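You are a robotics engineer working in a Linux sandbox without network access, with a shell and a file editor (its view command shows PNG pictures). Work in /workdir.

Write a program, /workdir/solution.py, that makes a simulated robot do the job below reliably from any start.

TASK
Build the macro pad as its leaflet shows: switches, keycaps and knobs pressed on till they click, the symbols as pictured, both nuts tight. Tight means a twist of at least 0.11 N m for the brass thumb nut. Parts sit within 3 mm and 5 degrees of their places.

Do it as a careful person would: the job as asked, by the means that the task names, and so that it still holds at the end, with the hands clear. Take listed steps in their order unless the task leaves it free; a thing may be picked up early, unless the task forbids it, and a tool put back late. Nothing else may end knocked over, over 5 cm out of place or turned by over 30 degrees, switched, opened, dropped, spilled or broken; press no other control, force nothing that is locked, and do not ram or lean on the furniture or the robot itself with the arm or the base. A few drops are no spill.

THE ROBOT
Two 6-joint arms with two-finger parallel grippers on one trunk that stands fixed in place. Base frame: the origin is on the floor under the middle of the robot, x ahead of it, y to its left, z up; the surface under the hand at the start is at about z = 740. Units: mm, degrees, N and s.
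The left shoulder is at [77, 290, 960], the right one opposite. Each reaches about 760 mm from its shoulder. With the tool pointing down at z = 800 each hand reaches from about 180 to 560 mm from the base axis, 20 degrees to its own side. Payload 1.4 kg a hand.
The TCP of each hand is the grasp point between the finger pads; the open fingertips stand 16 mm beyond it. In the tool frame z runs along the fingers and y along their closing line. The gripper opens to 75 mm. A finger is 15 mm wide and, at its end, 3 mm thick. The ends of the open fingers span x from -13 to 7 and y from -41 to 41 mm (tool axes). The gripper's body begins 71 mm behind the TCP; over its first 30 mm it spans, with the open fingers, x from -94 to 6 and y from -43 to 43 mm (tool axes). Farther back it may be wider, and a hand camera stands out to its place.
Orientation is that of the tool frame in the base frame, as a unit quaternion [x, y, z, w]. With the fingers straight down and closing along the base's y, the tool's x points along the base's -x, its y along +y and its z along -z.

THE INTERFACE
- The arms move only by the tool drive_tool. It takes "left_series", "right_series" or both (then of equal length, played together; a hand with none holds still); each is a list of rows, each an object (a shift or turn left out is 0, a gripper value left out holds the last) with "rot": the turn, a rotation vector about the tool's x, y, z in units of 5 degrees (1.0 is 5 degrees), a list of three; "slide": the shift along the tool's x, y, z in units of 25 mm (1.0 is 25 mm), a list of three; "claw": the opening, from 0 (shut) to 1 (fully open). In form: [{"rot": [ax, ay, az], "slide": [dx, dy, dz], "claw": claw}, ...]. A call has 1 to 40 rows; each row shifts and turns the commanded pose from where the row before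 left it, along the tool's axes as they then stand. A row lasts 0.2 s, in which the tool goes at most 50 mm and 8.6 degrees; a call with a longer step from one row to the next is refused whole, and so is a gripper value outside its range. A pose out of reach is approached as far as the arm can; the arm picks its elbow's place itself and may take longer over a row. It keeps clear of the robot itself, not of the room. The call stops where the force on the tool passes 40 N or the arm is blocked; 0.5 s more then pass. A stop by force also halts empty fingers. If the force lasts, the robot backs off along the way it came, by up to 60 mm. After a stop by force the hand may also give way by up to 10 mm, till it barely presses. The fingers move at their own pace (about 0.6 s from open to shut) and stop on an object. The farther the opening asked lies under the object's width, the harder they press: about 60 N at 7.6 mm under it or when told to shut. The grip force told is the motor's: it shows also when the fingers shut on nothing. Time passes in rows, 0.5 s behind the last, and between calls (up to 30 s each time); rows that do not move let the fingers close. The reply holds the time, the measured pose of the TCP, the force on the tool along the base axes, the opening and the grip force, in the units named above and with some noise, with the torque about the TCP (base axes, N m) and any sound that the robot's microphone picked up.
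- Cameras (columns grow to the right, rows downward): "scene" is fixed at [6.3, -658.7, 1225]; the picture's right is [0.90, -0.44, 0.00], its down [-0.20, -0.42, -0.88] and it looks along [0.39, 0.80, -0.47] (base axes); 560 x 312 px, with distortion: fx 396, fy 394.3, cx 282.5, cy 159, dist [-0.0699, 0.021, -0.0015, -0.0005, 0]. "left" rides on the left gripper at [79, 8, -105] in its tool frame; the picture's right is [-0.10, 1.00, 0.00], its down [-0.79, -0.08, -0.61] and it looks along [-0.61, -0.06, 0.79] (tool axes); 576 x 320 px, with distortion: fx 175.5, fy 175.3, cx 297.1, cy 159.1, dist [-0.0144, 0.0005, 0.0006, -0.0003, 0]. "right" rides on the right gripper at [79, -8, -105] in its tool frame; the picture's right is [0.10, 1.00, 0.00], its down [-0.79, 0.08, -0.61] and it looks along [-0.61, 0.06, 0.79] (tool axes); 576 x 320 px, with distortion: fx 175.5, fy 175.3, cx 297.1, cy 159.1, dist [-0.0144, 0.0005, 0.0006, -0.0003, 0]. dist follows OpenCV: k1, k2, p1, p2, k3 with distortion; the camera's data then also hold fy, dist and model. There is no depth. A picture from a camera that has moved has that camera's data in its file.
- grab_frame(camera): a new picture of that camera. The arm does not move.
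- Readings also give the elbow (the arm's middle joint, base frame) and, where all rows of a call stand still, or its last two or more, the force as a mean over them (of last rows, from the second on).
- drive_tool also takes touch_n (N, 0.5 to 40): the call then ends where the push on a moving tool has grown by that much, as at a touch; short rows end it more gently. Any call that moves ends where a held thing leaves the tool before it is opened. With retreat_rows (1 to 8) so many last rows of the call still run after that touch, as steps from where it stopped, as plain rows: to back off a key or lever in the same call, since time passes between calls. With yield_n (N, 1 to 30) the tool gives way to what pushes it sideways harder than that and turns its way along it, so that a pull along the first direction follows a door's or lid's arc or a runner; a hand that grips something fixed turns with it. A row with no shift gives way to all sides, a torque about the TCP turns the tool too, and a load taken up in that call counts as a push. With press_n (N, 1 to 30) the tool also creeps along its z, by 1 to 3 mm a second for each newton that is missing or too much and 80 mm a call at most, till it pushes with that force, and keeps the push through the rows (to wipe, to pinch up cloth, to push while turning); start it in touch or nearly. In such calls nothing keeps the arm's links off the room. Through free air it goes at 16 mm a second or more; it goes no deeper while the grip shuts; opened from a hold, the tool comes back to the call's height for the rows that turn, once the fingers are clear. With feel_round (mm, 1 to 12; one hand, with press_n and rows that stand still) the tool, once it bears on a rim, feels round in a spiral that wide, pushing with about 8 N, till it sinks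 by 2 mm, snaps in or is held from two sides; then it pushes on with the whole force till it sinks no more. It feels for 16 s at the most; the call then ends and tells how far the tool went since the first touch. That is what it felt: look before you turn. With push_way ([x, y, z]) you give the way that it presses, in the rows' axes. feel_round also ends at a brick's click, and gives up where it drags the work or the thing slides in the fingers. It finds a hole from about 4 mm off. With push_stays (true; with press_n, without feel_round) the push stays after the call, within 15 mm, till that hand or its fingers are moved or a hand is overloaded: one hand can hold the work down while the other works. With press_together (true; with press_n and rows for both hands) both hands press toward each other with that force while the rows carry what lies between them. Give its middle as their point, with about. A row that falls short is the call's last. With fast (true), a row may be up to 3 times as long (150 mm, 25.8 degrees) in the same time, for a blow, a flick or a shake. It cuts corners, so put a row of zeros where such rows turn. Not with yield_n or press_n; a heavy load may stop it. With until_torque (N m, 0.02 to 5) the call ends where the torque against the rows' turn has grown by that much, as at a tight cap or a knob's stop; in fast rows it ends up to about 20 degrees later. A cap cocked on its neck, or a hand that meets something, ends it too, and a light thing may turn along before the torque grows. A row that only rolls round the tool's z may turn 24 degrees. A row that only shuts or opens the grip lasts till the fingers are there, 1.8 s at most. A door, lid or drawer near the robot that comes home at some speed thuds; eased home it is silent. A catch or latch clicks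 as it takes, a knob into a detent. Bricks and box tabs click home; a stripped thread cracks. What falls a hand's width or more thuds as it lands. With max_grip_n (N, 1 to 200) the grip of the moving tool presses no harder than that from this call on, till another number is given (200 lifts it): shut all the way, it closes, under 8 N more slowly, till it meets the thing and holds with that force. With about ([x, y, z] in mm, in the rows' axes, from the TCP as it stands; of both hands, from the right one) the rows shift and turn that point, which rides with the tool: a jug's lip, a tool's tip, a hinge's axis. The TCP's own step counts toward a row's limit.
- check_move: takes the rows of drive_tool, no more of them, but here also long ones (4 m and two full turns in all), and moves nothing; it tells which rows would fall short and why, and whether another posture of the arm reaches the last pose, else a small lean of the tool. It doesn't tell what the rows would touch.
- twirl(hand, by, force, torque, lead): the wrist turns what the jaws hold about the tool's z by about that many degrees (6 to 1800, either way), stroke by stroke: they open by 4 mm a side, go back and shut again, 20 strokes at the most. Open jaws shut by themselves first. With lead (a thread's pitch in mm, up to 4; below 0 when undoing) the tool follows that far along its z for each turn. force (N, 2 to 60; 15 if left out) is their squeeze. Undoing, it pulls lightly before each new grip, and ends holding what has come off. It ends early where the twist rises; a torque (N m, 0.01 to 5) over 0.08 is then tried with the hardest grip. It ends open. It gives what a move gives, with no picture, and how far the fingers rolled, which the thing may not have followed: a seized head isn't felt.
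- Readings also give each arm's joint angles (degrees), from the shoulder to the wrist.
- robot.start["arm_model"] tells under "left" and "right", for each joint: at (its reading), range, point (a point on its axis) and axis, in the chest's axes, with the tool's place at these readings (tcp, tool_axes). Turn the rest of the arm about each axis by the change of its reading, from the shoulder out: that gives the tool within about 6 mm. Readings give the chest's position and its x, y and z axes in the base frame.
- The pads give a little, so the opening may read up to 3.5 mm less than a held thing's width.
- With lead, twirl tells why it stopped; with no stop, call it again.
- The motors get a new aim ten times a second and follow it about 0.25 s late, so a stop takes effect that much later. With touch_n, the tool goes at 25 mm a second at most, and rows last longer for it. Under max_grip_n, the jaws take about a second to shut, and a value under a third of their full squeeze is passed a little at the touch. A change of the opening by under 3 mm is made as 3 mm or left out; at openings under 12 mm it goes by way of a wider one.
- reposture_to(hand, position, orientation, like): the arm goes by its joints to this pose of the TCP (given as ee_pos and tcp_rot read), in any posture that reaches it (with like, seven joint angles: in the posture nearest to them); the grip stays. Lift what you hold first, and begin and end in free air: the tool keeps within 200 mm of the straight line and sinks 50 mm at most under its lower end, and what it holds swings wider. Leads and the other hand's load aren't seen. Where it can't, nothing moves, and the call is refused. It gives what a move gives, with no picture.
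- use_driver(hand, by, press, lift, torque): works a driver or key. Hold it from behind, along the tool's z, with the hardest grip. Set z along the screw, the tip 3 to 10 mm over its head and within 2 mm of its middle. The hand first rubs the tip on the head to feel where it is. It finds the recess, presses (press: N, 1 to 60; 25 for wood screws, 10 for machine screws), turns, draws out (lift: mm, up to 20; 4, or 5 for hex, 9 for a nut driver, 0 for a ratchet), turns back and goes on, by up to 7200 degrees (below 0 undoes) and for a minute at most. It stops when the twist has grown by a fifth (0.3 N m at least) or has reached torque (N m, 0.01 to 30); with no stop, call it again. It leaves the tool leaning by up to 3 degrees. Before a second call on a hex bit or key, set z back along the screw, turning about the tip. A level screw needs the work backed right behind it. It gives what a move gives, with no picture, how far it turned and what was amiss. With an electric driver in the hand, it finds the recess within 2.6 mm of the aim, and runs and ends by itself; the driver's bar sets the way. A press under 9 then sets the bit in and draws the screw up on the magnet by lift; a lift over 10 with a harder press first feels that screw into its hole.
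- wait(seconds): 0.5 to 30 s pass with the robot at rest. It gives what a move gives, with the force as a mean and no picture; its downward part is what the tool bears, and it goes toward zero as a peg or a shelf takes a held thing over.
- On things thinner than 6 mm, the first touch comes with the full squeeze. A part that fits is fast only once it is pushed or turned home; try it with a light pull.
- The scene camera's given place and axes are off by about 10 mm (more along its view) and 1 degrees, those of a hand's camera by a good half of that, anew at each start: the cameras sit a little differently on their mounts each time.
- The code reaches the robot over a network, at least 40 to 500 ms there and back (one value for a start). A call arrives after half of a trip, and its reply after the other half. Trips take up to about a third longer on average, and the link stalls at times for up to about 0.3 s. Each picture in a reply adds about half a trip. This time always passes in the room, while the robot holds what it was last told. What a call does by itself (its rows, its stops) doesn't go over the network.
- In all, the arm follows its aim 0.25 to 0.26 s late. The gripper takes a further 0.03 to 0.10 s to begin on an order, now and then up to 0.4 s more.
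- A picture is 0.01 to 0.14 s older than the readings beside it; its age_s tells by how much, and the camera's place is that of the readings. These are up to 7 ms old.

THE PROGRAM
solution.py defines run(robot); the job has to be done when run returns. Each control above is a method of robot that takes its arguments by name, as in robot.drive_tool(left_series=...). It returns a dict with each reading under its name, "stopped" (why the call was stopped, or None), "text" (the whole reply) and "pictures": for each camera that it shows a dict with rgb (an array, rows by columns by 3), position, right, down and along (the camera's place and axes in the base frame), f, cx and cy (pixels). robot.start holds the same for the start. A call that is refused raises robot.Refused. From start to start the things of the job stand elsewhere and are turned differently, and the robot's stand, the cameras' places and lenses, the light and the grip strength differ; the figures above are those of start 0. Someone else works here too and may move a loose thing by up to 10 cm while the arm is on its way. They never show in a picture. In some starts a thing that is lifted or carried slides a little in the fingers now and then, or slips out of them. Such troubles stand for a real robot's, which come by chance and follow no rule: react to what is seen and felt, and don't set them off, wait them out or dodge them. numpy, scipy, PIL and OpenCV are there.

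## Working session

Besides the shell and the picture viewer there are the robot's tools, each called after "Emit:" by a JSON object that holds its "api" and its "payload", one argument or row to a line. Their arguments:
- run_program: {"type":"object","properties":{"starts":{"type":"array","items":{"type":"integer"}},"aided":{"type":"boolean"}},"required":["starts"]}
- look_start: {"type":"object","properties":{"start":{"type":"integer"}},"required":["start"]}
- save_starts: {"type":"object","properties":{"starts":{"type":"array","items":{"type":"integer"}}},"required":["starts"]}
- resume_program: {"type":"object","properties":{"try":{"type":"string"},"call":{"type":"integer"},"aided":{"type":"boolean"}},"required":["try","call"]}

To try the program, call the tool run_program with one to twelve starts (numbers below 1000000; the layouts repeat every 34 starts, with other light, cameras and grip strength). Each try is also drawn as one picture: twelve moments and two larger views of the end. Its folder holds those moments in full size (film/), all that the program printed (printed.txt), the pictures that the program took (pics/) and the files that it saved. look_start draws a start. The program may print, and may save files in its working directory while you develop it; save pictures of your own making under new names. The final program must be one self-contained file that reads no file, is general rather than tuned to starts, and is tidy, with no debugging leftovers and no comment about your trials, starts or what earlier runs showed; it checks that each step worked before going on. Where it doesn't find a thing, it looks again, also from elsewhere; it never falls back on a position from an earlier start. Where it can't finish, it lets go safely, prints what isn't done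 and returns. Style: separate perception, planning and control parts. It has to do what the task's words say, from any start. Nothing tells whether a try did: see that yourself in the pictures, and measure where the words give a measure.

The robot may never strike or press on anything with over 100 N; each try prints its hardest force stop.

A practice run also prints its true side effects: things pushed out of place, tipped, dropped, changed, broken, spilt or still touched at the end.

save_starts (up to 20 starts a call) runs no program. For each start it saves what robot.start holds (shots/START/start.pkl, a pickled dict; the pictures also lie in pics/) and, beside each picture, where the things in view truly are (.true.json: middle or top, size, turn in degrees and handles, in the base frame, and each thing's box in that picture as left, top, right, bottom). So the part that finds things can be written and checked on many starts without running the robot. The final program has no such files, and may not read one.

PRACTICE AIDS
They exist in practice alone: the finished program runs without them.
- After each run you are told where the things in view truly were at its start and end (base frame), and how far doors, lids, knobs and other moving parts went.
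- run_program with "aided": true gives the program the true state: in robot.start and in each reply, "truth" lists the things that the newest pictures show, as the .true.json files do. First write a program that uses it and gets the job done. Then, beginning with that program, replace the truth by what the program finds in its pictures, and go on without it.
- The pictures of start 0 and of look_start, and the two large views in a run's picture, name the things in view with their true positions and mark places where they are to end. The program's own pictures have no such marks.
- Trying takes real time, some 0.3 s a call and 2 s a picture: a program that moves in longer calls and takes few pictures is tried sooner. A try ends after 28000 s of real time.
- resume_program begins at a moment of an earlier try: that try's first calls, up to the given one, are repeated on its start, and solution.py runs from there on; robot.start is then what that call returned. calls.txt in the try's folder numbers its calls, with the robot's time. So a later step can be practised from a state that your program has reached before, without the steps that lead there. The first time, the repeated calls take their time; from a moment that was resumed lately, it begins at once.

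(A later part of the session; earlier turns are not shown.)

Emit:
{"api": "run_program", "payload": {
  "starts": [0,10,17,15,32,26],
  "aided": true
}}

```text
start 0: the program ran to its end; ended at 841 s after 513 calls; force stops 0; side effects: none; picture: runs/033_start0/film.png
truly, at the start (base frame, mm): wooden top frame middle [365.0, 30.0, 765.0], turned -90.0 degrees; key switch middle [409.0, 356.0, 748.0], turned 29.0 degrees; key switch middle [577.0, -19.0, 748.0], turned -131.0 degrees; key switch middle [542.0, 119.0, 760.0], turned -9.0 degrees; key switch middle [537.0, 192.0, 760.0], turned -103.0 degrees; key switch middle [522.0, 368.0, 748.0], turned 133.0 degrees; brass thumb nut middle [575.0, 39.0, 747.0], turned 72.0 degrees; brass thumb nut middle [441.0, 193.0, 759.0], turned 86.0 degrees; white keycap middle [528.0, -151.0, 758.0], turned 97.0 degrees; green keycap middle [287.0, 131.0, 746.0], turned -126.0 degrees; red keycap middle [413.0, -262.0, 758.0], turned -76.0 degrees; blue keycap middle [319.0, -263.0, 758.0], turned 172.0 degrees; yellow keycap middle [415.0, -212.0, 758.0], turned 95.0 degrees; encoder knob middle [292.0, -8.0, 748.0], turned 4.0 degrees; encoder knob middle [474.0, -260.0, 760.0], turned -106.0 degrees; macro pad board middle [425.0, 30.0, 751.0], turned -90.0 degrees
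truly, at the end (base frame, mm): wooden top frame middle [365.0, 30.0, 765.0], turned -90.0 degrees; key switch middle [409.0, 356.0, 748.0], turned 29.0 degrees; key switch middle [577.0, -19.0, 748.0], turned -131.0 degrees; key switch middle [542.0, 119.0, 760.0], turned -9.0 degrees; key switch middle [537.0, 192.0, 760.0], turned -103.0 degrees; key switch middle [522.0, 368.0, 748.0], turned 133.0 degrees; brass thumb nut middle [601.0, -7.0, 747.0], turned 82.0 degrees; brass thumb nut middle [441.0, 193.0, 759.0], turned 86.0 degrees; white keycap middle [528.0, -151.0, 758.0], turned 97.0 degrees; green keycap middle [287.0, 131.0, 746.0], turned -126.0 degrees; red keycap middle [413.0, -262.0, 758.0], turned -76.0 degrees; blue keycap middle [319.0, -263.0, 758.0], turned 172.0 degrees; yellow keycap middle [415.0, -212.0, 758.0], turned 95.0 degrees; encoder knob middle [292.0, -8.0, 748.0], turned 4.0 degrees; encoder knob middle [474.0, -260.0, 760.0], turned -106.0 degrees
failed ['drawing the case nearer'] left 15 calls 513

start 10: the program ran to its end; ended at 932 s after 501 calls; force stops 0; side effects: none; picture: runs/033_start10/film.png
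truly, at the start (base frame, mm): wooden top frame middle [415.0, 30.0, 765.0], turned -90.0 degrees; key switch middle [583.0, 193.0, 760.0], turned -54.0 degrees; key switch middle [366.0, 75.0, 760.0], turned 88.0 degrees; key switch middle [440.0, 191.0, 760.0], turned -152.0 degrees; key switch middle [364.0, 278.0, 760.0], turned 161.0 degrees; key switch middle [447.0, 293.0, 760.0], turned 47.0 degrees; brass thumb nut middle [313.0, -77.0, 747.0], turned -118.0 degrees; brass thumb nut middle [392.0, 361.0, 747.0], turned 23.0 degrees; white keycap middle [333.0, -154.0, 746.0], turned 114.0 degrees; green keycap middle [593.0, -28.0, 758.0], turned 56.0 degrees; red keycap middle [428.0, -296.0, 746.0], turned -73.0 degrees; blue keycap middle [321.0, -331.0, 746.0], turned -2.0 degrees; yellow keycap middle [602.0, -224.0, 753.0], turned -55.0 degrees; encoder knob middle [471.0, -20.0, 760.0], turned -23.0 degrees; encoder knob middle [314.0, -236.0, 748.0], turned -105.0 degrees; macro pad board middle [475.0, 30.0, 751.0], turned -90.0 degrees
truly, at the end (base frame, mm): wooden top frame middle [415.0, 30.0, 765.0], turned -90.0 degrees; key switch middle [583.0, 193.0, 760.0], turned -54.0 degrees; key switch middle [366.0, 75.0, 760.0], turned 88.0 degrees; key switch middle [440.0, 191.0, 760.0], turned -152.0 degrees; key switch middle [364.0, 278.0, 760.0], turned 161.0 degrees; key switch middle [447.0, 293.0, 760.0], turned 47.0 degrees; brass thumb nut middle [313.0, -77.0, 747.0], turned -118.0 degrees; brass thumb nut middle [392.0, 361.0, 747.0], turned 23.0 degrees; white keycap middle [333.0, -154.0, 746.0], turned 114.0 degrees; green keycap middle [593.0, -28.0, 758.0], turned 56.0 degrees; red keycap middle [428.0, -296.0, 746.0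], turned -73.0 degrees; blue keycap middle [321.0, -331.0, 746.0], turned -2.0 degrees; yellow keycap middle [603.0, -224.0, 753.0], turned -53.0 degrees; encoder knob middle [474.0, -145.0, 760.0], turned 158.0 degrees; encoder knob middle [314.0, -236.0, 748.0], turned -105.0 degrees
trying again: the knob is not where it was
failed ['drawing the case nearer'] left 15 calls 501

start 17: the program ran to its end; ended at 421 s after 175 calls; force stops 0; side effects: none; picture: runs/033_start17/film.png
truly, at the start (base frame, mm): wooden top frame middle [315.0, -20.0, 765.0], turned -90.0 degrees; key switch middle [321.0, 143.0, 760.0], turned -29.0 degrees; key switch middle [215.0, -26.0, 747.0], turned -136.0 degrees; key switch middle [261.0, 160.0, 760.0], turned 163.0 degrees; key switch middle [223.0, 87.0, 748.0], turned -51.0 degrees; key switch middle [294.0, 313.0, 747.0], turned -35.0 degrees; brass thumb nut middle [507.0, 267.0, 747.0], turned -6.0 degrees; brass thumb nut middle [381.0, 291.0, 747.0], turned -120.0 degrees; white keycap middle [492.0, -193.0, 758.0], turned -105.0 degrees; green keycap middle [556.0, 0.0, 746.0], turned 64.0 degrees; red keycap middle [212.0, -268.0, 746.0], turned 146.0 degrees; blue keycap middle [492.0, -347.0, 746.0], turned 3.0 degrees; yellow keycap middle [441.0, -278.0, 758.0], turned 85.0 degrees; encoder knob middle [531.0, -105.0, 748.0], turned -177.0 degrees; encoder knob middle [490.0, -264.0, 760.0], turned 141.0 degrees; macro pad board middle [375.0, -20.0, 751.0], turned -90.0 degrees
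truly, at the end (base frame, mm): wooden top frame middle [315.0, -20.0, 765.0], turned -90.0 degrees; key switch middle [321.0, 143.0, 760.0], turned -29.0 degrees; key switch middle [215.0, -26.0, 747.0], turned -136.0 degrees; key switch middle [261.0, 160.0, 760.0], turned 163.0 degrees; key switch middle [223.0, 87.0, 748.0], turned -51.0 degrees; key switch middle [294.0, 313.0, 747.0], turned -35.0 degrees; brass thumb nut middle [507.0, 267.0, 747.0], turned -6.0 degrees; brass thumb nut middle [381.0, 291.0, 747.0], turned -120.0 degrees; white keycap middle [492.0, -193.0, 758.0], turned -105.0 degrees; green keycap middle [556.0, 0.0, 746.0], turned 64.0 degrees; red keycap middle [212.0, -268.0, 746.0], turned 146.0 degrees; blue keycap middle [492.0, -347.0, 746.0], turned 3.0 degrees; yellow keycap middle [441.0, -278.0, 758.0], turned 85.0 degrees; encoder knob middle [531.0, -105.0, 748.0], turned -177.0 degrees; encoder knob middle [490.0, -264.0, 760.0], turned 141.0 degrees
trying again: the left arm was stopped: out of reach
trying again: the left arm was stopped: out of reach
trying again: the left arm was stopped: out of reach
trying again: the left arm was stopped: out of reach
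trying again: the left arm was stopped: out of reach
trying again: the right arm was stopped: out of reach
trying again: the left arm was stopped: out of reach
trying again: the left arm was stopped: out of reach
trying again: the left arm was stopped: out of reach
trying again: the left arm was stopped: out of reach
trying again: the left arm was stopped: out of reach
trying again: the left arm was stopped: out of reach
trying again: the left arm was stopped: out of reach
trying again: the left arm was stopped: out of reach
trying again: the left arm was stopped: out of reach
trying again: the left arm was stopped: out of reach
failed ['finding the parts', 'switch 1'] left 14 calls 175

start 15: the program ran to its end; ended at 415 s after 242 calls; force stops 0; side effects: none; picture: runs/033_start15/film.png
truly, at the start (base frame, mm): wooden top frame middle [315.0, 80.0, 765.0], turned -90.0 degrees; key switch middle [320.0, 399.0, 748.0], turned 142.0 degrees; key switch middle [404.0, 344.0, 760.0], turned 123.0 degrees; key switch middle [530.0, 238.0, 748.0], turned -75.0 degrees; key switch middle [491.0, 66.0, 760.0], turned 129.0 degrees; key switch middle [367.0, 113.0, 760.0], turned 142.0 degrees; brass thumb nut middle [349.0, 439.0, 747.0], turned -158.0 degrees; brass thumb nut middle [356.0, 397.0, 747.0], turned -143.0 degrees; white keycap middle [546.0, 113.0, 746.0], turned 25.0 degrees; green keycap middle [535.0, -32.0, 746.0], turned 80.0 degrees; red keycap middle [270.0, -171.0, 758.0], turned -40.0 degrees; blue keycap middle [624.0, -170.0, 746.0], turned -89.0 degrees; yellow keycap middle [492.0, -132.0, 758.0], turned -117.0 degrees; encoder knob middle [236.0, -94.0, 748.0], turned -166.0 degrees; encoder knob middle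 [389.0, -162.0, 760.0], turned -45.0 degrees; macro pad board middle [375.0, 80.0, 751.0], turned -90.0 degrees
truly, at the end (base frame, mm): wooden top frame middle [430.0, 80.0, 775.0], turned -90.0 degrees; key switch middle [320.0, 399.0, 748.0], turned 142.0 degrees; key switch middle [404.0, 344.0, 760.0], turned 123.0 degrees; key switch middle [530.0, 238.0, 748.0], turned -75.0 degrees; key switch middle [491.0, 66.0, 760.0], turned 129.0 degrees; key switch middle [367.0, 113.0, 760.0], turned 142.0 degrees; brass thumb nut middle [349.0, 439.0, 747.0], turned -158.0 degrees; brass thumb nut middle [356.0, 397.0, 747.0], turned -143.0 degrees; white keycap middle [546.0, 113.0, 746.0], turned 25.0 degrees; green keycap middle [535.0, -32.0, 746.0], turned 80.0 degrees; red keycap middle [270.0, -171.0, 758.0], turned -40.0 degrees; blue keycap middle [624.0, -170.0, 746.0], turned -89.0 degrees; yellow keycap middle [492.0, -132.0, 758.0], turned -117.0 degrees; encoder knob middle [236.0, -94.0, 748.0], turned -166.0 degrees; encoder knob middle [389.0, -162.0, 760.0], turned -45.0 degrees
trying again: the left arm was stopped: out of reach
trying again: the left arm was stopped: out of reach
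trying again: the left arm was stopped: out of reach
trying again: the left arm was stopped: out of reach
trying again: the left arm was stopped: out of reach
trying again: the left arm was stopped: out of reach
trying again: the left arm was stopped: out of reach
trying again: the left arm was stopped: out of reach
trying again: the frame does not lie flat on the case
trying again: the left arm was stopped: out of reach
trying again: the left arm was stopped: out of reach
trying again: the left arm was stopped: out of reach
trying again: the left arm was stopped: out of reach
trying again: the left arm was stopped: out of reach
trying again: the left arm was stopped: out of reach
trying again: the left arm was stopped: out of reach
trying again: the left arm was stopped: out of reach
failed ['finding the parts', 'nut 1'] left 1 calls 242

start 32: the program ran to its end; ended at 551 s after 263 calls; force stops 0; side effects: none; picture: runs/033_start32/film.png
truly, at the start (base frame, mm): wooden top frame middle [315.0, -20.0, 765.0], turned -90.0 degrees; key switch middle [472.0, 289.0, 748.0], turned -178.0 degrees; key switch middle [339.0, 318.0, 748.0], turned 90.0 degrees; key switch middle [489.0, 81.0, 760.0], turned 5.0 degrees; key switch middle [281.0, 173.0, 760.0], turned 88.0 degrees; key switch middle [229.0, 124.0, 748.0], turned -63.0 degrees; brass thumb nut middle [320.0, 249.0, 759.0], turned 149.0 degrees; brass thumb nut middle [525.0, -41.0, 747.0], turned -173.0 degrees; white keycap middle [241.0, -110.0, 746.0], turned -169.0 degrees; green keycap middle [541.0, -115.0, 746.0], turned 6.0 degrees; red keycap middle [531.0, -334.0, 746.0], turned -121.0 degrees; blue keycap middle [258.0, -266.0, 758.0], turned 35.0 degrees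; yellow keycap middle [423.0, -291.0, 758.0], turned 79.0 degrees; encoder knob middle [260.0, -191.0, 760.0], turned -45.0 degrees; encoder knob middle [264.0, -339.0, 748.0], turned 128.0 degrees; macro pad board middle [375.0, -20.0, 751.0], turned -90.0 degrees
truly, at the end (base frame, mm): wooden top frame middle [430.0, -20.0, 775.0], turned -90.0 degrees; key switch middle [472.0, 289.0, 748.0], turned -178.0 degrees; key switch middle [339.0, 318.0, 748.0], turned 90.0 degrees; key switch middle [489.0, 81.0, 760.0], turned 5.0 degrees; key switch middle [281.0, 173.0, 760.0], turned 88.0 degrees; key switch middle [229.0, 124.0, 748.0], turned -63.0 degrees; brass thumb nut middle [320.0, 249.0, 759.0], turned 150.0 degrees; brass thumb nut middle [525.0, -41.0, 747.0], turned -173.0 degrees; white keycap middle [241.0, -110.0, 746.0], turned -169.0 degrees; green keycap middle [541.0, -115.0, 746.0], turned 6.0 degrees; red keycap middle [531.0, -334.0, 746.0], turned -121.0 degrees; blue keycap middle [258.0, -266.0, 758.0], turned 35.0 degrees; yellow keycap middle [423.0, -291.0, 758.0], turned 79.0 degrees; encoder knob middle [260.0, -191.0, 760.0], turned -45.0 degrees; encoder knob middle [264.0, -339.0, 748.0], turned 128.0 degrees
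trying again: the left arm was stopped: out of reach
trying again: the left arm was stopped: out of reach
trying again: the left arm was stopped: out of reach
trying again: the right arm was stopped: out of reach
trying again: the left arm was stopped: out of reach
trying again: the left arm was stopped: out of reach
trying again: the left arm was stopped: out of reach
trying again: the left arm was stopped: out of reach
trying again: something has slipped out of the fingers
trying again: something has slipped out of the fingers
trying again: the left arm was stopped: out of reach
trying again: the left arm was stopped: out of reach
trying again: the left arm was stopped: out of reach
trying again: the left arm was stopped: out of reach
trying again: the left arm was stopped: out of reach
trying again: the left arm was stopped: out of reach
trying again: the left arm was stopped: out of reach
trying again: the left arm was stopped: out of reach
failed ['finding the parts', 'nut 1'] left 1 calls 263

start 26: the program ran to its end; ended at 1507 s after 426 calls; force stops 0; side effects: none; picture: runs/033_start26/film.png
truly, at the start (base frame, mm): wooden top frame middle [365.0, -70.0, 765.0], turned -90.0 degrees; key switch middle [530.0, 135.0, 760.0], turned -179.0 degrees; key switch middle [437.0, 256.0, 748.0], turned 173.0 degrees; key switch middle [576.0, 220.0, 748.0], turned 89.0 degrees; key switch middle [374.0, 270.0, 748.0], turned -165.0 degrees; key switch middle [281.0, 5.0, 747.0], turned -85.0 degrees; brass thumb nut middle [291.0, -82.0, 748.0], turned 93.0 degrees; brass thumb nut middle [276.0, 160.0, 747.0], turned 87.0 degrees; white keycap middle [552.0, -89.0, 754.0], turned -56.0 degrees; green keycap middle [266.0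, -223.0, 746.0], turned -13.0 degrees; red keycap middle [283.0, -401.0, 746.0], turned 95.0 degrees; blue keycap middle [417.0, -388.0, 749.0], turned 107.0 degrees; yellow keycap middle [357.0, -285.0, 758.0], turned -158.0 degrees; encoder knob middle [281.0, 39.0, 748.0], turned 43.0 degrees; encoder knob middle [448.0, -317.0, 760.0], turned 22.0 degrees; macro pad board middle [425.0, -70.0, 751.0], turned -90.0 degrees
truly, at the end (base frame, mm): wooden top frame middle [365.0, -70.0, 765.0], turned -90.0 degrees; key switch middle [530.0, 135.0, 760.0], turned -179.0 degrees; key switch middle [281.0, 5.0, 747.0], turned -85.0 degrees; brass thumb nut middle [291.0, -82.0, 748.0], turned 93.0 degrees; brass thumb nut middle [276.0, 160.0, 747.0], turned 87.0 degrees; white keycap middle [553.0, -92.0, 754.0], turned -52.0 degrees; green keycap middle [266.0, -223.0, 746.0], turned -13.0 degrees; red keycap middle [283.0, -401.0, 746.0], turned 95.0 degrees; blue keycap middle [417.0, -388.0, 749.0], turned 107.0 degrees; yellow keycap middle [357.0, -285.0, 758.0], turned -158.0 degrees; encoder knob middle [281.0, 39.0, 748.0], turned 43.0 degrees; encoder knob middle [448.0, -317.0, 760.0], turned 22.0 degrees
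trying again: the right arm was stopped: out of reach
trying again: the right arm was stopped: out of reach
trying again: the right arm was stopped: out of reach
trying again: the right arm was stopped: out of reach
trying again: the right arm was stopped: out of reach
trying again: the right arm was stopped: out of reach
trying again: the right arm was stopped: out of reach
failed [] left 16 calls 426
```

```bash
cd /workdir; ls; wc -l src/*.py dev/*.py; ls runs | tail -20
```

```text
__pycache__
dev
mont.py
pics
runs
shots
solution.py
src
start0
tr.py
up.py
v
   184 src/a_geometry.py
   150 src/b_models.py
   331 src/c_tracking.py
   236 src/d_parts.py
    95 src/e_estimation.py
   153 src/f_survey.py
   379 src/g_planning.py
   219 src/h_arm.py
   125 src/i_cell.py
   166 src/j_scout.py
   286 src/k_skills.py
   182 src/l_large.py
   213 src/m_job.py
    11 dev/clut.py
    21 dev/cm.py
    30 dev/data.py
    76 dev/dbg.py
    18 dev/det.py
    36 dev/dry.py
    13 dev/dry2.py
   112 dev/ex.py
    41 dev/ex2.py
    51 dev/ex3.py
    36 dev/exp0.py
    13 dev/f1.py
    38 dev/f2.py
    13 dev/f3.py
    20 dev/f4.py
    20 dev/hb.py
    21 dev/hb2.py
     8 dev/hb3.py
    19 dev/id.py
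    13 dev/id2.py
    10 dev/id3.py
     5 dev/id4.py
    52 dev/kin0.py
    10 dev/lf.py
    16 dev/lib.py
    21 dev/m1.py
    28 dev/m2.py
    16 dev/m3.py
    18 dev/off.py
   145 dev/old_geometry.py
   113 dev/parts0.py
    12 dev/plan.py
    16 dev/plot.py
    21 dev/r1.py
    21 dev/reach.py
    25 dev/rec.py
    25 dev/rec2.py
    14 dev/s1.py
    16 dev/s2.py
    27 dev/sy.py
    24 dev/t1.py
    33 dev/t2.py
    25 dev/t3.py
    11 dev/top.py
    51 dev/vis0.py
  4084 total
028_start4
029_start4
030_start15
030_start22
030_start29
030_start4
031_start15
031_start22
031_start29
031_start4
032_start15
032_start22
032_start29
032_start4
033_start0
033_start10
033_start15
033_start17
033_start26
033_start32
```

```bash
cd /workdir; cat src/a_geometry.py src/b_models.py
```

```text
from functools import partial

import cv2
import numpy as np
from scipy.spatial.transform import Rotation

# =============================================================================
# Geometry
# =============================================================================
UP = np.array([0.0, 0.0, 1.0])
HANDS = ("left", "right")


def unit(v):
    v = np.asarray(v, float)
    return v / np.maximum(np.linalg.norm(v, axis=-1, keepdims=True), 1e-12)


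def turn(axis, angle):
    """Rotation matrix about a unit axis, angle in radians."""
    x, y, z = axis
    c, s = np.cos(angle), np.sin(angle)
    k = 1 - c
    return np.array([[c + x * x * k, x * y * k - z * s, x * z * k + y * s],
                     [y * x * k + z * s, c + y * y * k, y * z * k - x * s],
                     [z * x * k - y * s, z * y * k + x * s, c + z * z * k]])


def exp_rot(w):
    return cv2.Rodrigues(np.asarray(w, float))[0]


def log_rot(R):
    w = 0.5 * np.array([R[2, 1] - R[1, 2], R[0, 2] - R[2, 0], R[1, 0] - R[0, 1]])
    s, c = np.linalg.norm(w), 0.5 * (np.trace(R) - 1)
    if c < -0.99:
        return Rotation.from_matrix(R).as_rotvec()
    return w * (np.arctan2(s, c) / s) if s > 1e-12 else w


def rot_x(deg):
    return turn((1, 0, 0), np.radians(deg))


def rot_y(deg):
    return turn((0, 1, 0), np.radians(deg))


def rot_z(deg):
    return turn((0, 0, 1), np.radians(deg))


def pose(R=np.eye(3), p=(0, 0, 0)):
    T = np.eye(4)
    T[:3, :3], T[:3, 3] = R, p
    return T


def inverse(T):
    return pose(T[:3, :3].T, -T[:3, :3].T @ T[:3, 3])


def apply(T, points):
    return np.asarray(points, float) @ T[:3, :3].T + T[:3, 3]


def shifted(T, d):
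    return pose(T[:3, :3], T[:3, 3] + d)


def raised(T, height):
    return shifted(T, height * UP)


def nudged(T, x):
    """T shifted by x[:3] and turned about its own origin by x[3:], both in the outer axes."""
    return pose(exp_rot(x[3:6]) @ T[:3, :3], T[:3, 3] + x[:3])


def difference(A, B):
    """The nudge that takes pose A to pose B."""
    return np.r_[B[:3, 3] - A[:3, 3], log_rot(B[:3, :3] @ A[:3, :3].T)]


def carry(offset):
    """Turns a small nudge of one point of a rigid body into that of the point at this offset."""
    G = np.eye(6)
    G[:3, 3:] = np.cross(np.eye(3), offset).T
    return G


def yaw_of(T):
    return np.degrees(np.arctan2(T[1, 0], T[0, 0]))


def tilt_of(T):
    """Angle between the z axis of T and the vertical, in degrees."""
    return np.degrees(np.arccos(np.clip(T[2, 2], -1, 1)))


def wrap(deg, period=360):
    return (deg + period / 2) % period - period / 2


def tool_down(yaw=0.0, lean=0.0):
    """Tool axes pointing down; a positive lean lowers the camera's side of the hand."""
    return rot_z(yaw) @ rot_y(-lean) @ np.diag([-1.0, 1.0, -1.0])


class Kinematics:
    """One arm's six joints, from the model that the robot gives at the start."""
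    JOINTS = [0, 1, 3, 4, 5, 6]

    def __init__(self, start, hand):
        model = start["arm_model"][hand]
        chest = pose(np.array(start["chest axes"], float).T, start["chest position"])
        self.zero = np.radians(model["at"])[self.JOINTS]
        self.low, self.high = np.radians(model["range"])[self.JOINTS].T
        self.points = apply(chest, np.array(model["point"])[self.JOINTS])
        self.axes = unit(np.array(model["axis"])[self.JOINTS] @ chest[:3, :3].T)
        axes = Rotation.from_matrix(chest[:3, :3] @ np.array(model["tool_axes"]).T).as_matrix()
        self.tool = pose(axes, apply(chest, model["tcp"]))
        wrist = self.points[4] + self.axes[4] * ((self.points[5] - self.points[4]) @ self.axes[4])
        outward = unit(np.cross(self.axes[1], UP))
        self.wrist = apply(inverse(self.tool), wrist)
        self.links = self._flat(np.diff(np.vstack([self.points[:4], wrist]), axis=0), outward)
        self.swing = self._flat(self.axes[4], outward)
        self.offsets = self.zero - self._angles(self.tool[:3, :3], self.tool[:3, 3])[0]

    def chain(self, q):
        """Tool pose, and the axis and a point of every joint."""
        R, p, axes, points = np.eye(3), np.zeros(3), [], []
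        for axis, point, angle in zip(self.axes, self.points, q - self.zero):
            axes.append(R @ axis)
            points.append(R @ point + p)
            R = R @ turn(axis, angle)
            p = points[-1] - R @ point
        return pose(R, p) @ self.tool, np.array(axes), np.array(points)

    def forward(self, q):
        return self.chain(q)[0]

    def jacobian(self, q):
        T, a, points = self.chain(q)
        r = T[:3, 3] - points
        swing = a[:, [1, 2, 0]] * r[:, [2, 0, 1]] - a[:, [2, 0, 1]] * r[:, [1, 2, 0]]
        return T, np.vstack([swing.T, a.T])

    def _flat(self, v, outward):
        """A vector in the arm's upright plane as a complex number."""
        return (v * outward).sum(-1) + 1j * v[..., 2]

    def _angles(self, R, p):
        """The joint angles but for a constant each, in closed form, and the elbow's cosine."""
        wrist = R @ self.wrist + p - self.points[0]
        outward = unit(wrist * (1, 1, 0))
        side = np.cross(UP, outward)
        roll = R @ (self.axes[5] @ self.tool[:3, :3])
        swing = unit(np.cross(side, roll)) * np.sign(np.cross(self.axes[1], self.axes[5]) @ self.axes[4])
        pitch = self._flat(swing, outward) / self.swing
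        span = self._flat(wrist, outward) - self.links[0] - self.links[3] * pitch
        upper, lower = np.abs(self.links[1:3])
        cosine = (np.abs(span) ** 2 - upper ** 2 - lower ** 2) / (2 * upper * lower)
        elbow = np.arccos(np.clip(cosine, -1, 1))
        shoulder = -np.angle(span) - np.angle(upper + lower * np.exp(1j * elbow))

        def between(a, b, axis):
            return np.arctan2((np.cross(a, b) * axis).sum(-1), (a * b).sum(-1))

        return np.stack([np.arctan2(outward[..., 1], outward[..., 0]) * self.axes[0, 2], shoulder, elbow,
                         -np.angle(pitch) - shoulder - elbow, between(side, roll, swing),
                         between(swing, R[..., 0], roll)], -1), cosine

    def solve(self, T):
        """Joint angles for one tool pose or a stack of them; out of reach, the elbow's is overstretched."""
        q, cosine = self._angles(T[..., :3, :3], T[..., :3, 3])
        q[..., 2] -= np.maximum(cosine - 1, 0)
        middle = (self.low + self.high) / 2
        return middle + wrap(q + self.offsets - middle, 2 * np.pi)

    def margin(self, q):
        """How far (degrees) the joints stay from their limits and the elbow from being stretched."""
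        limits = np.minimum(q - self.low, self.high - q).min(-1)
        return np.degrees(np.minimum(limits, q[..., 2] - self.offsets[2] - 0.2))


# =============================================================================
# What the things look like (mm). The world frame lies in the middle of the
# board's top: x toward the leaflet, y along the board to the left, z up.
# =============================================================================
TABLE_Z = -12.0
BOARD = np.array([120.0, 300.0])          # half sizes
MAT = np.array([114.0, 294.0])
PADS = [(75, 275), (75, 225), (75, 175), (10, 250), (10, 200)]
PAD_HALF, PAD_HEIGHT = 7.0, 3.5
RAILS_Y, RAIL = (-85.0, 85.0), np.array([28.0, 7.0])
FRAME_X, CASE_X = -60.0, 55.0             # where the kit's board carries them
LEAFLET, LEAFLET_LEAN = (210.0, 297.0), 26.0   # half its width and its height; degrees from the vertical

# The case's frame lies in the middle of its top, the wooden frame's in the middle of its underside.
PLATE = np.array([28.0, 133.0])
CASE_HEIGHT, CASE_FEET, FRAME_HEIGHT, RAIL_HEIGHT = 20.0, 1.5, 6.0, 10.0
SOCKETS_Y = 44.0 + 19.05 * np.array([2, 1, 0, -1, -2])
SOCKET_HALF = 7.2
SHAFTS_Y, SHAFT_HEIGHT = (-35.0, -75.0), 16.0
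STUDS_Y, STUD_HEIGHT = (118.0, -118.0), 14.0
WINDOW_Y, WINDOW = 44.0, np.array([10.0, 48.1])

# A finger in the tool frame: its flat front, then (z, x of its back edge, thickness) from the tip upward.
FINGER_FRONT, FINGER_TIP, WIDEST = 7.0, 16.0, 75.0
FINGER = np.array([(16, -4, 2.85), (-12, -25, 7.7), (-47.6, -45, 21.9), (-62, -52, 25)])
PALM = np.array([(-94, -47, -135), (8, 47, -62)], float)
CAMERA = np.array([(62, -26, -128), (98, 26, -92)], float)
WRIST = np.array([(-35, -35, -230), (35, 35, -135)], float)
PLINTH = (160.0, 860.0)                   # the front and the top of what the arms stand on, in the base frame


def ground(points):
    """The height of the table, the board or one of its pads under these points."""
    xy = np.asarray(points, float)[..., :2]
    on_pad = (np.abs(xy[..., None, :] - PADS).max(-1) < PAD_HALF).any(-1)
    return np.where((np.abs(xy) < BOARD).all(-1), on_pad * PAD_HEIGHT, TABLE_Z)


def material(colour, brightness, tint, gloss=0.0):
    """Mean and inverse covariance of a face's colour, as a multiple of the mat's."""
    colour = np.array(colour, float)
    return colour, np.linalg.inv(brightness ** 2 * np.outer(colour, colour) + gloss ** 2 + tint ** 2 * np.eye(3))


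MATERIALS = {
    "ground": material((1, 1, 1), 3, 3),
    "black": material((0.35, 0.33, 0.33), 0.4, 0.05),
    "hole": material((0.25, 0.2, 0.15), 0.5, 0.12),
    "milky": material((1.5, 1.35, 1.25), 0.35, 0.08),
    "stem": material((1.1, 0.35, 0.3), 0.35, 0.1, 0.1),
    "brass": material((1.1, 0.65, 0.2), 0.6, 0.1, 0.1),
    "steel": material((1.2, 1.1, 1.0), 0.6, 0.15),
    "ink": material((0.4, 0.35, 0.25), 0.5, 0.15),
    "paint": material((1.8, 1.7, 1.6), 0.3, 0.15),
    "white": material((1.6, 1.45, 1.35), 0.35, 0.08),
    "green": material((0.45, 0.95, 0.5), 0.35, 0.08, 0.1),
    "red": material((1.4, 0.35, 0.3), 0.35, 0.08, 0.1),
    "blue": material((0.35, 0.6, 1.1), 0.35, 0.08, 0.1),
    "yellow": material((1.7, 1.2, 0.25), 0.35, 0.1, 0.1),
}


# The middling colour of each kind of part against the mat's (see `shades`), and how much it varies.
LOOKS = {
    "switch": ((0.15, -0.07, -0.1), (0.09, 0.04, 0.3)),
    "nut": ((0.29, -0.91, -0.78), (0.05, 0.12, 0.2)),
    "knob": ((0.05, -0.03, 0.0), (0.03, 0.04, 0.3)),
    "white keycap": ((0.06, -0.08, 0.25), (0.03, 0.035, 0.17)),
    "green keycap": ((-0.57, -0.43, -0.36), (0.11, 0.07, 0.25)),
    "red keycap": ((0.99, -0.13, -0.49), (0.16, 0.06, 0.25)),
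    "blue keycap": ((-0.34, 0.43, -0.42), (0.1, 0.08, 0.25)),
    "yellow keycap": ((0.23, -1.08, -0.25), (0.05, 0.12, 0.15)),
}


def square(half, z):
    return np.array([(half, -half, z), (half, half, z), (-half, half, z), (-half, -half, z)], float)


def circle(radius, z, count=16):
    angles = np.linspace(0, 2 * np.pi, count, endpoint=False)
    radius *= 1 + 3.3 / count ** 2
    return np.c_[radius * np.cos(angles), radius * np.sin(angles), np.full(count, z)]


def block(low, high, stuff):
    """The faces of a convex block between two rings, as (corners, material)."""
    walls = [(np.array([low[i - 1], low[i], high[i], high[i - 1]]), stuff) for i in range(len(low))]
    return walls + [(low[::-1], stuff), (high, stuff)]


def bar(left, right, half_left, half_right):
    """A piece of a symbol that is symmetric about the x axis."""
    return [(left, -half_left), (right, -half_right), (right, half_right), (left, half_left)]


class Kind:
    """A kind of small part: blocks stacked along z, the origin in the middle. `period` is the turn about z
    that leaves it as it was (0: any) and `tilts` are the ways in which it may lie."""

    def __init__(self, name, family, count, height, width, period, tilts, faces):
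        self.name, self.family, self.count, self.period, self.tilts = name, family, count, period, tilts
        self.height, self.width = height, width
        self.rests = [tilt for tilt in tilts if tilt % 180 == 0 or tilt > 60]
        faces = [(points - height / 2 * UP, stuff) for points, stuff in faces]
        self.points = np.vstack([points for points, _ in faces])
        ends = np.cumsum([len(points) for points, _ in faces])
        self.spans = [slice(a, b) for a, b in zip(np.r_[0, ends], ends)]
        self.middles = np.array([points.mean(0) for points, _ in faces])
        self.normals = unit([np.cross(np.roll(points, 1, 0), points).sum(0) for points, _ in faces])
        stuffs = ["ground"] + [stuff for _, stuff in faces]
        self.labels = [stuffs.index(stuff) if stuff in ("ink", "paint") else i for i, stuff in enumerate(stuffs)][1:]
        self.colours, self.firmness = (np.array([MATERIALS[stuff][i] for stuff in stuffs]) for i in (0, 1))

    def depth(self, R):
        """How far the lowest point lies under the middle."""
        return -(self.points @ R[2]).min()

    def attitudes(self):
        for tilt in self.tilts:
            upright = tilt % 180 == 0
            period = min(self.period, 90 if tilt else 360) if upright else 360
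            for yaw in np.arange(0, period or 1, 15 if upright else 20):
                yield rot_z(yaw) @ rot_x(tilt)


def keycap(colour, stuff, *symbol):
    faces = block(square(9, 0), square(7.1, 12), colour) + [(square(2.4, -0.1)[::-1], "hole")]
    faces += [(np.c_[piece, np.full(len(piece), 12.1)], stuff) for piece in symbol]
    return Kind(f"{colour} keycap", "keycap", 1, 12.0, 18.0, 360, (0, 180, 100, 48), faces)


SWITCH = Kind("switch", "switch", 5, 16.0, 15.4, 90, (0, 80, 105, 35),
              block(square(6.6, 0), square(7.3, 7), "black") + block(square(7.3, 7), square(5.65, 12.3), "milky")
              + [(square(3.4, 12.4), "stem")] + block(square(1.7, 12.4), square(1.7, 15.6), "stem"))
NUT = Kind("nut", "nut", 2, 14.0, 17.0, 0, (0, 180, 90, 45),
           block(circle(6, 0, 12), circle(6, 4, 12), "brass") + block(circle(8.45, 4), circle(8.45, 14), "brass")
           + [(circle(2.4, 14.1, 8), "hole"), (circle(2.4, -0.1, 8)[::-1], "hole")])
KNOB = Kind("knob", "knob", 2, 17.0, 21.5, 0, (0, 180, 88, 45),
            block(circle(10.9, 0), circle(10.3, 17), "steel") + [(circle(3.2, -0.1, 8)[::-1], "hole")])
# From left to right on the finished pad; each symbol stands upright when its x points to the right.
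KEYCAPS = [keycap("white", "ink", bar(-3.4, -2.1, 3.2, 3.2), bar(-1.9, 3.3, 0, 3.2)),
           keycap("green", "paint", bar(-2.5, 4.3, 3.9, 0)),
           keycap("red", "paint", bar(-4.8, -2.6, 1.4, 1.4), bar(-2.6, 0.1, 1.4, 3.7), bar(1.1, 4.9, 0.75, 0.75)),
           keycap("blue", "paint", bar(-4.6, 1.5, 2.5, 2.5), bar(1.2, 4.7, 0, 2.5)),
           keycap("yellow", "ink", [(-2.6, -3.6), (2.6, -3.6), (2.6, 0.2), (-2.6, 0.2)],
                  [(-4.1, 0.1), (4.1, 0.1), (0, 4.2)])]
KINDS = [SWITCH, NUT, KNOB] + KEYCAPS
```

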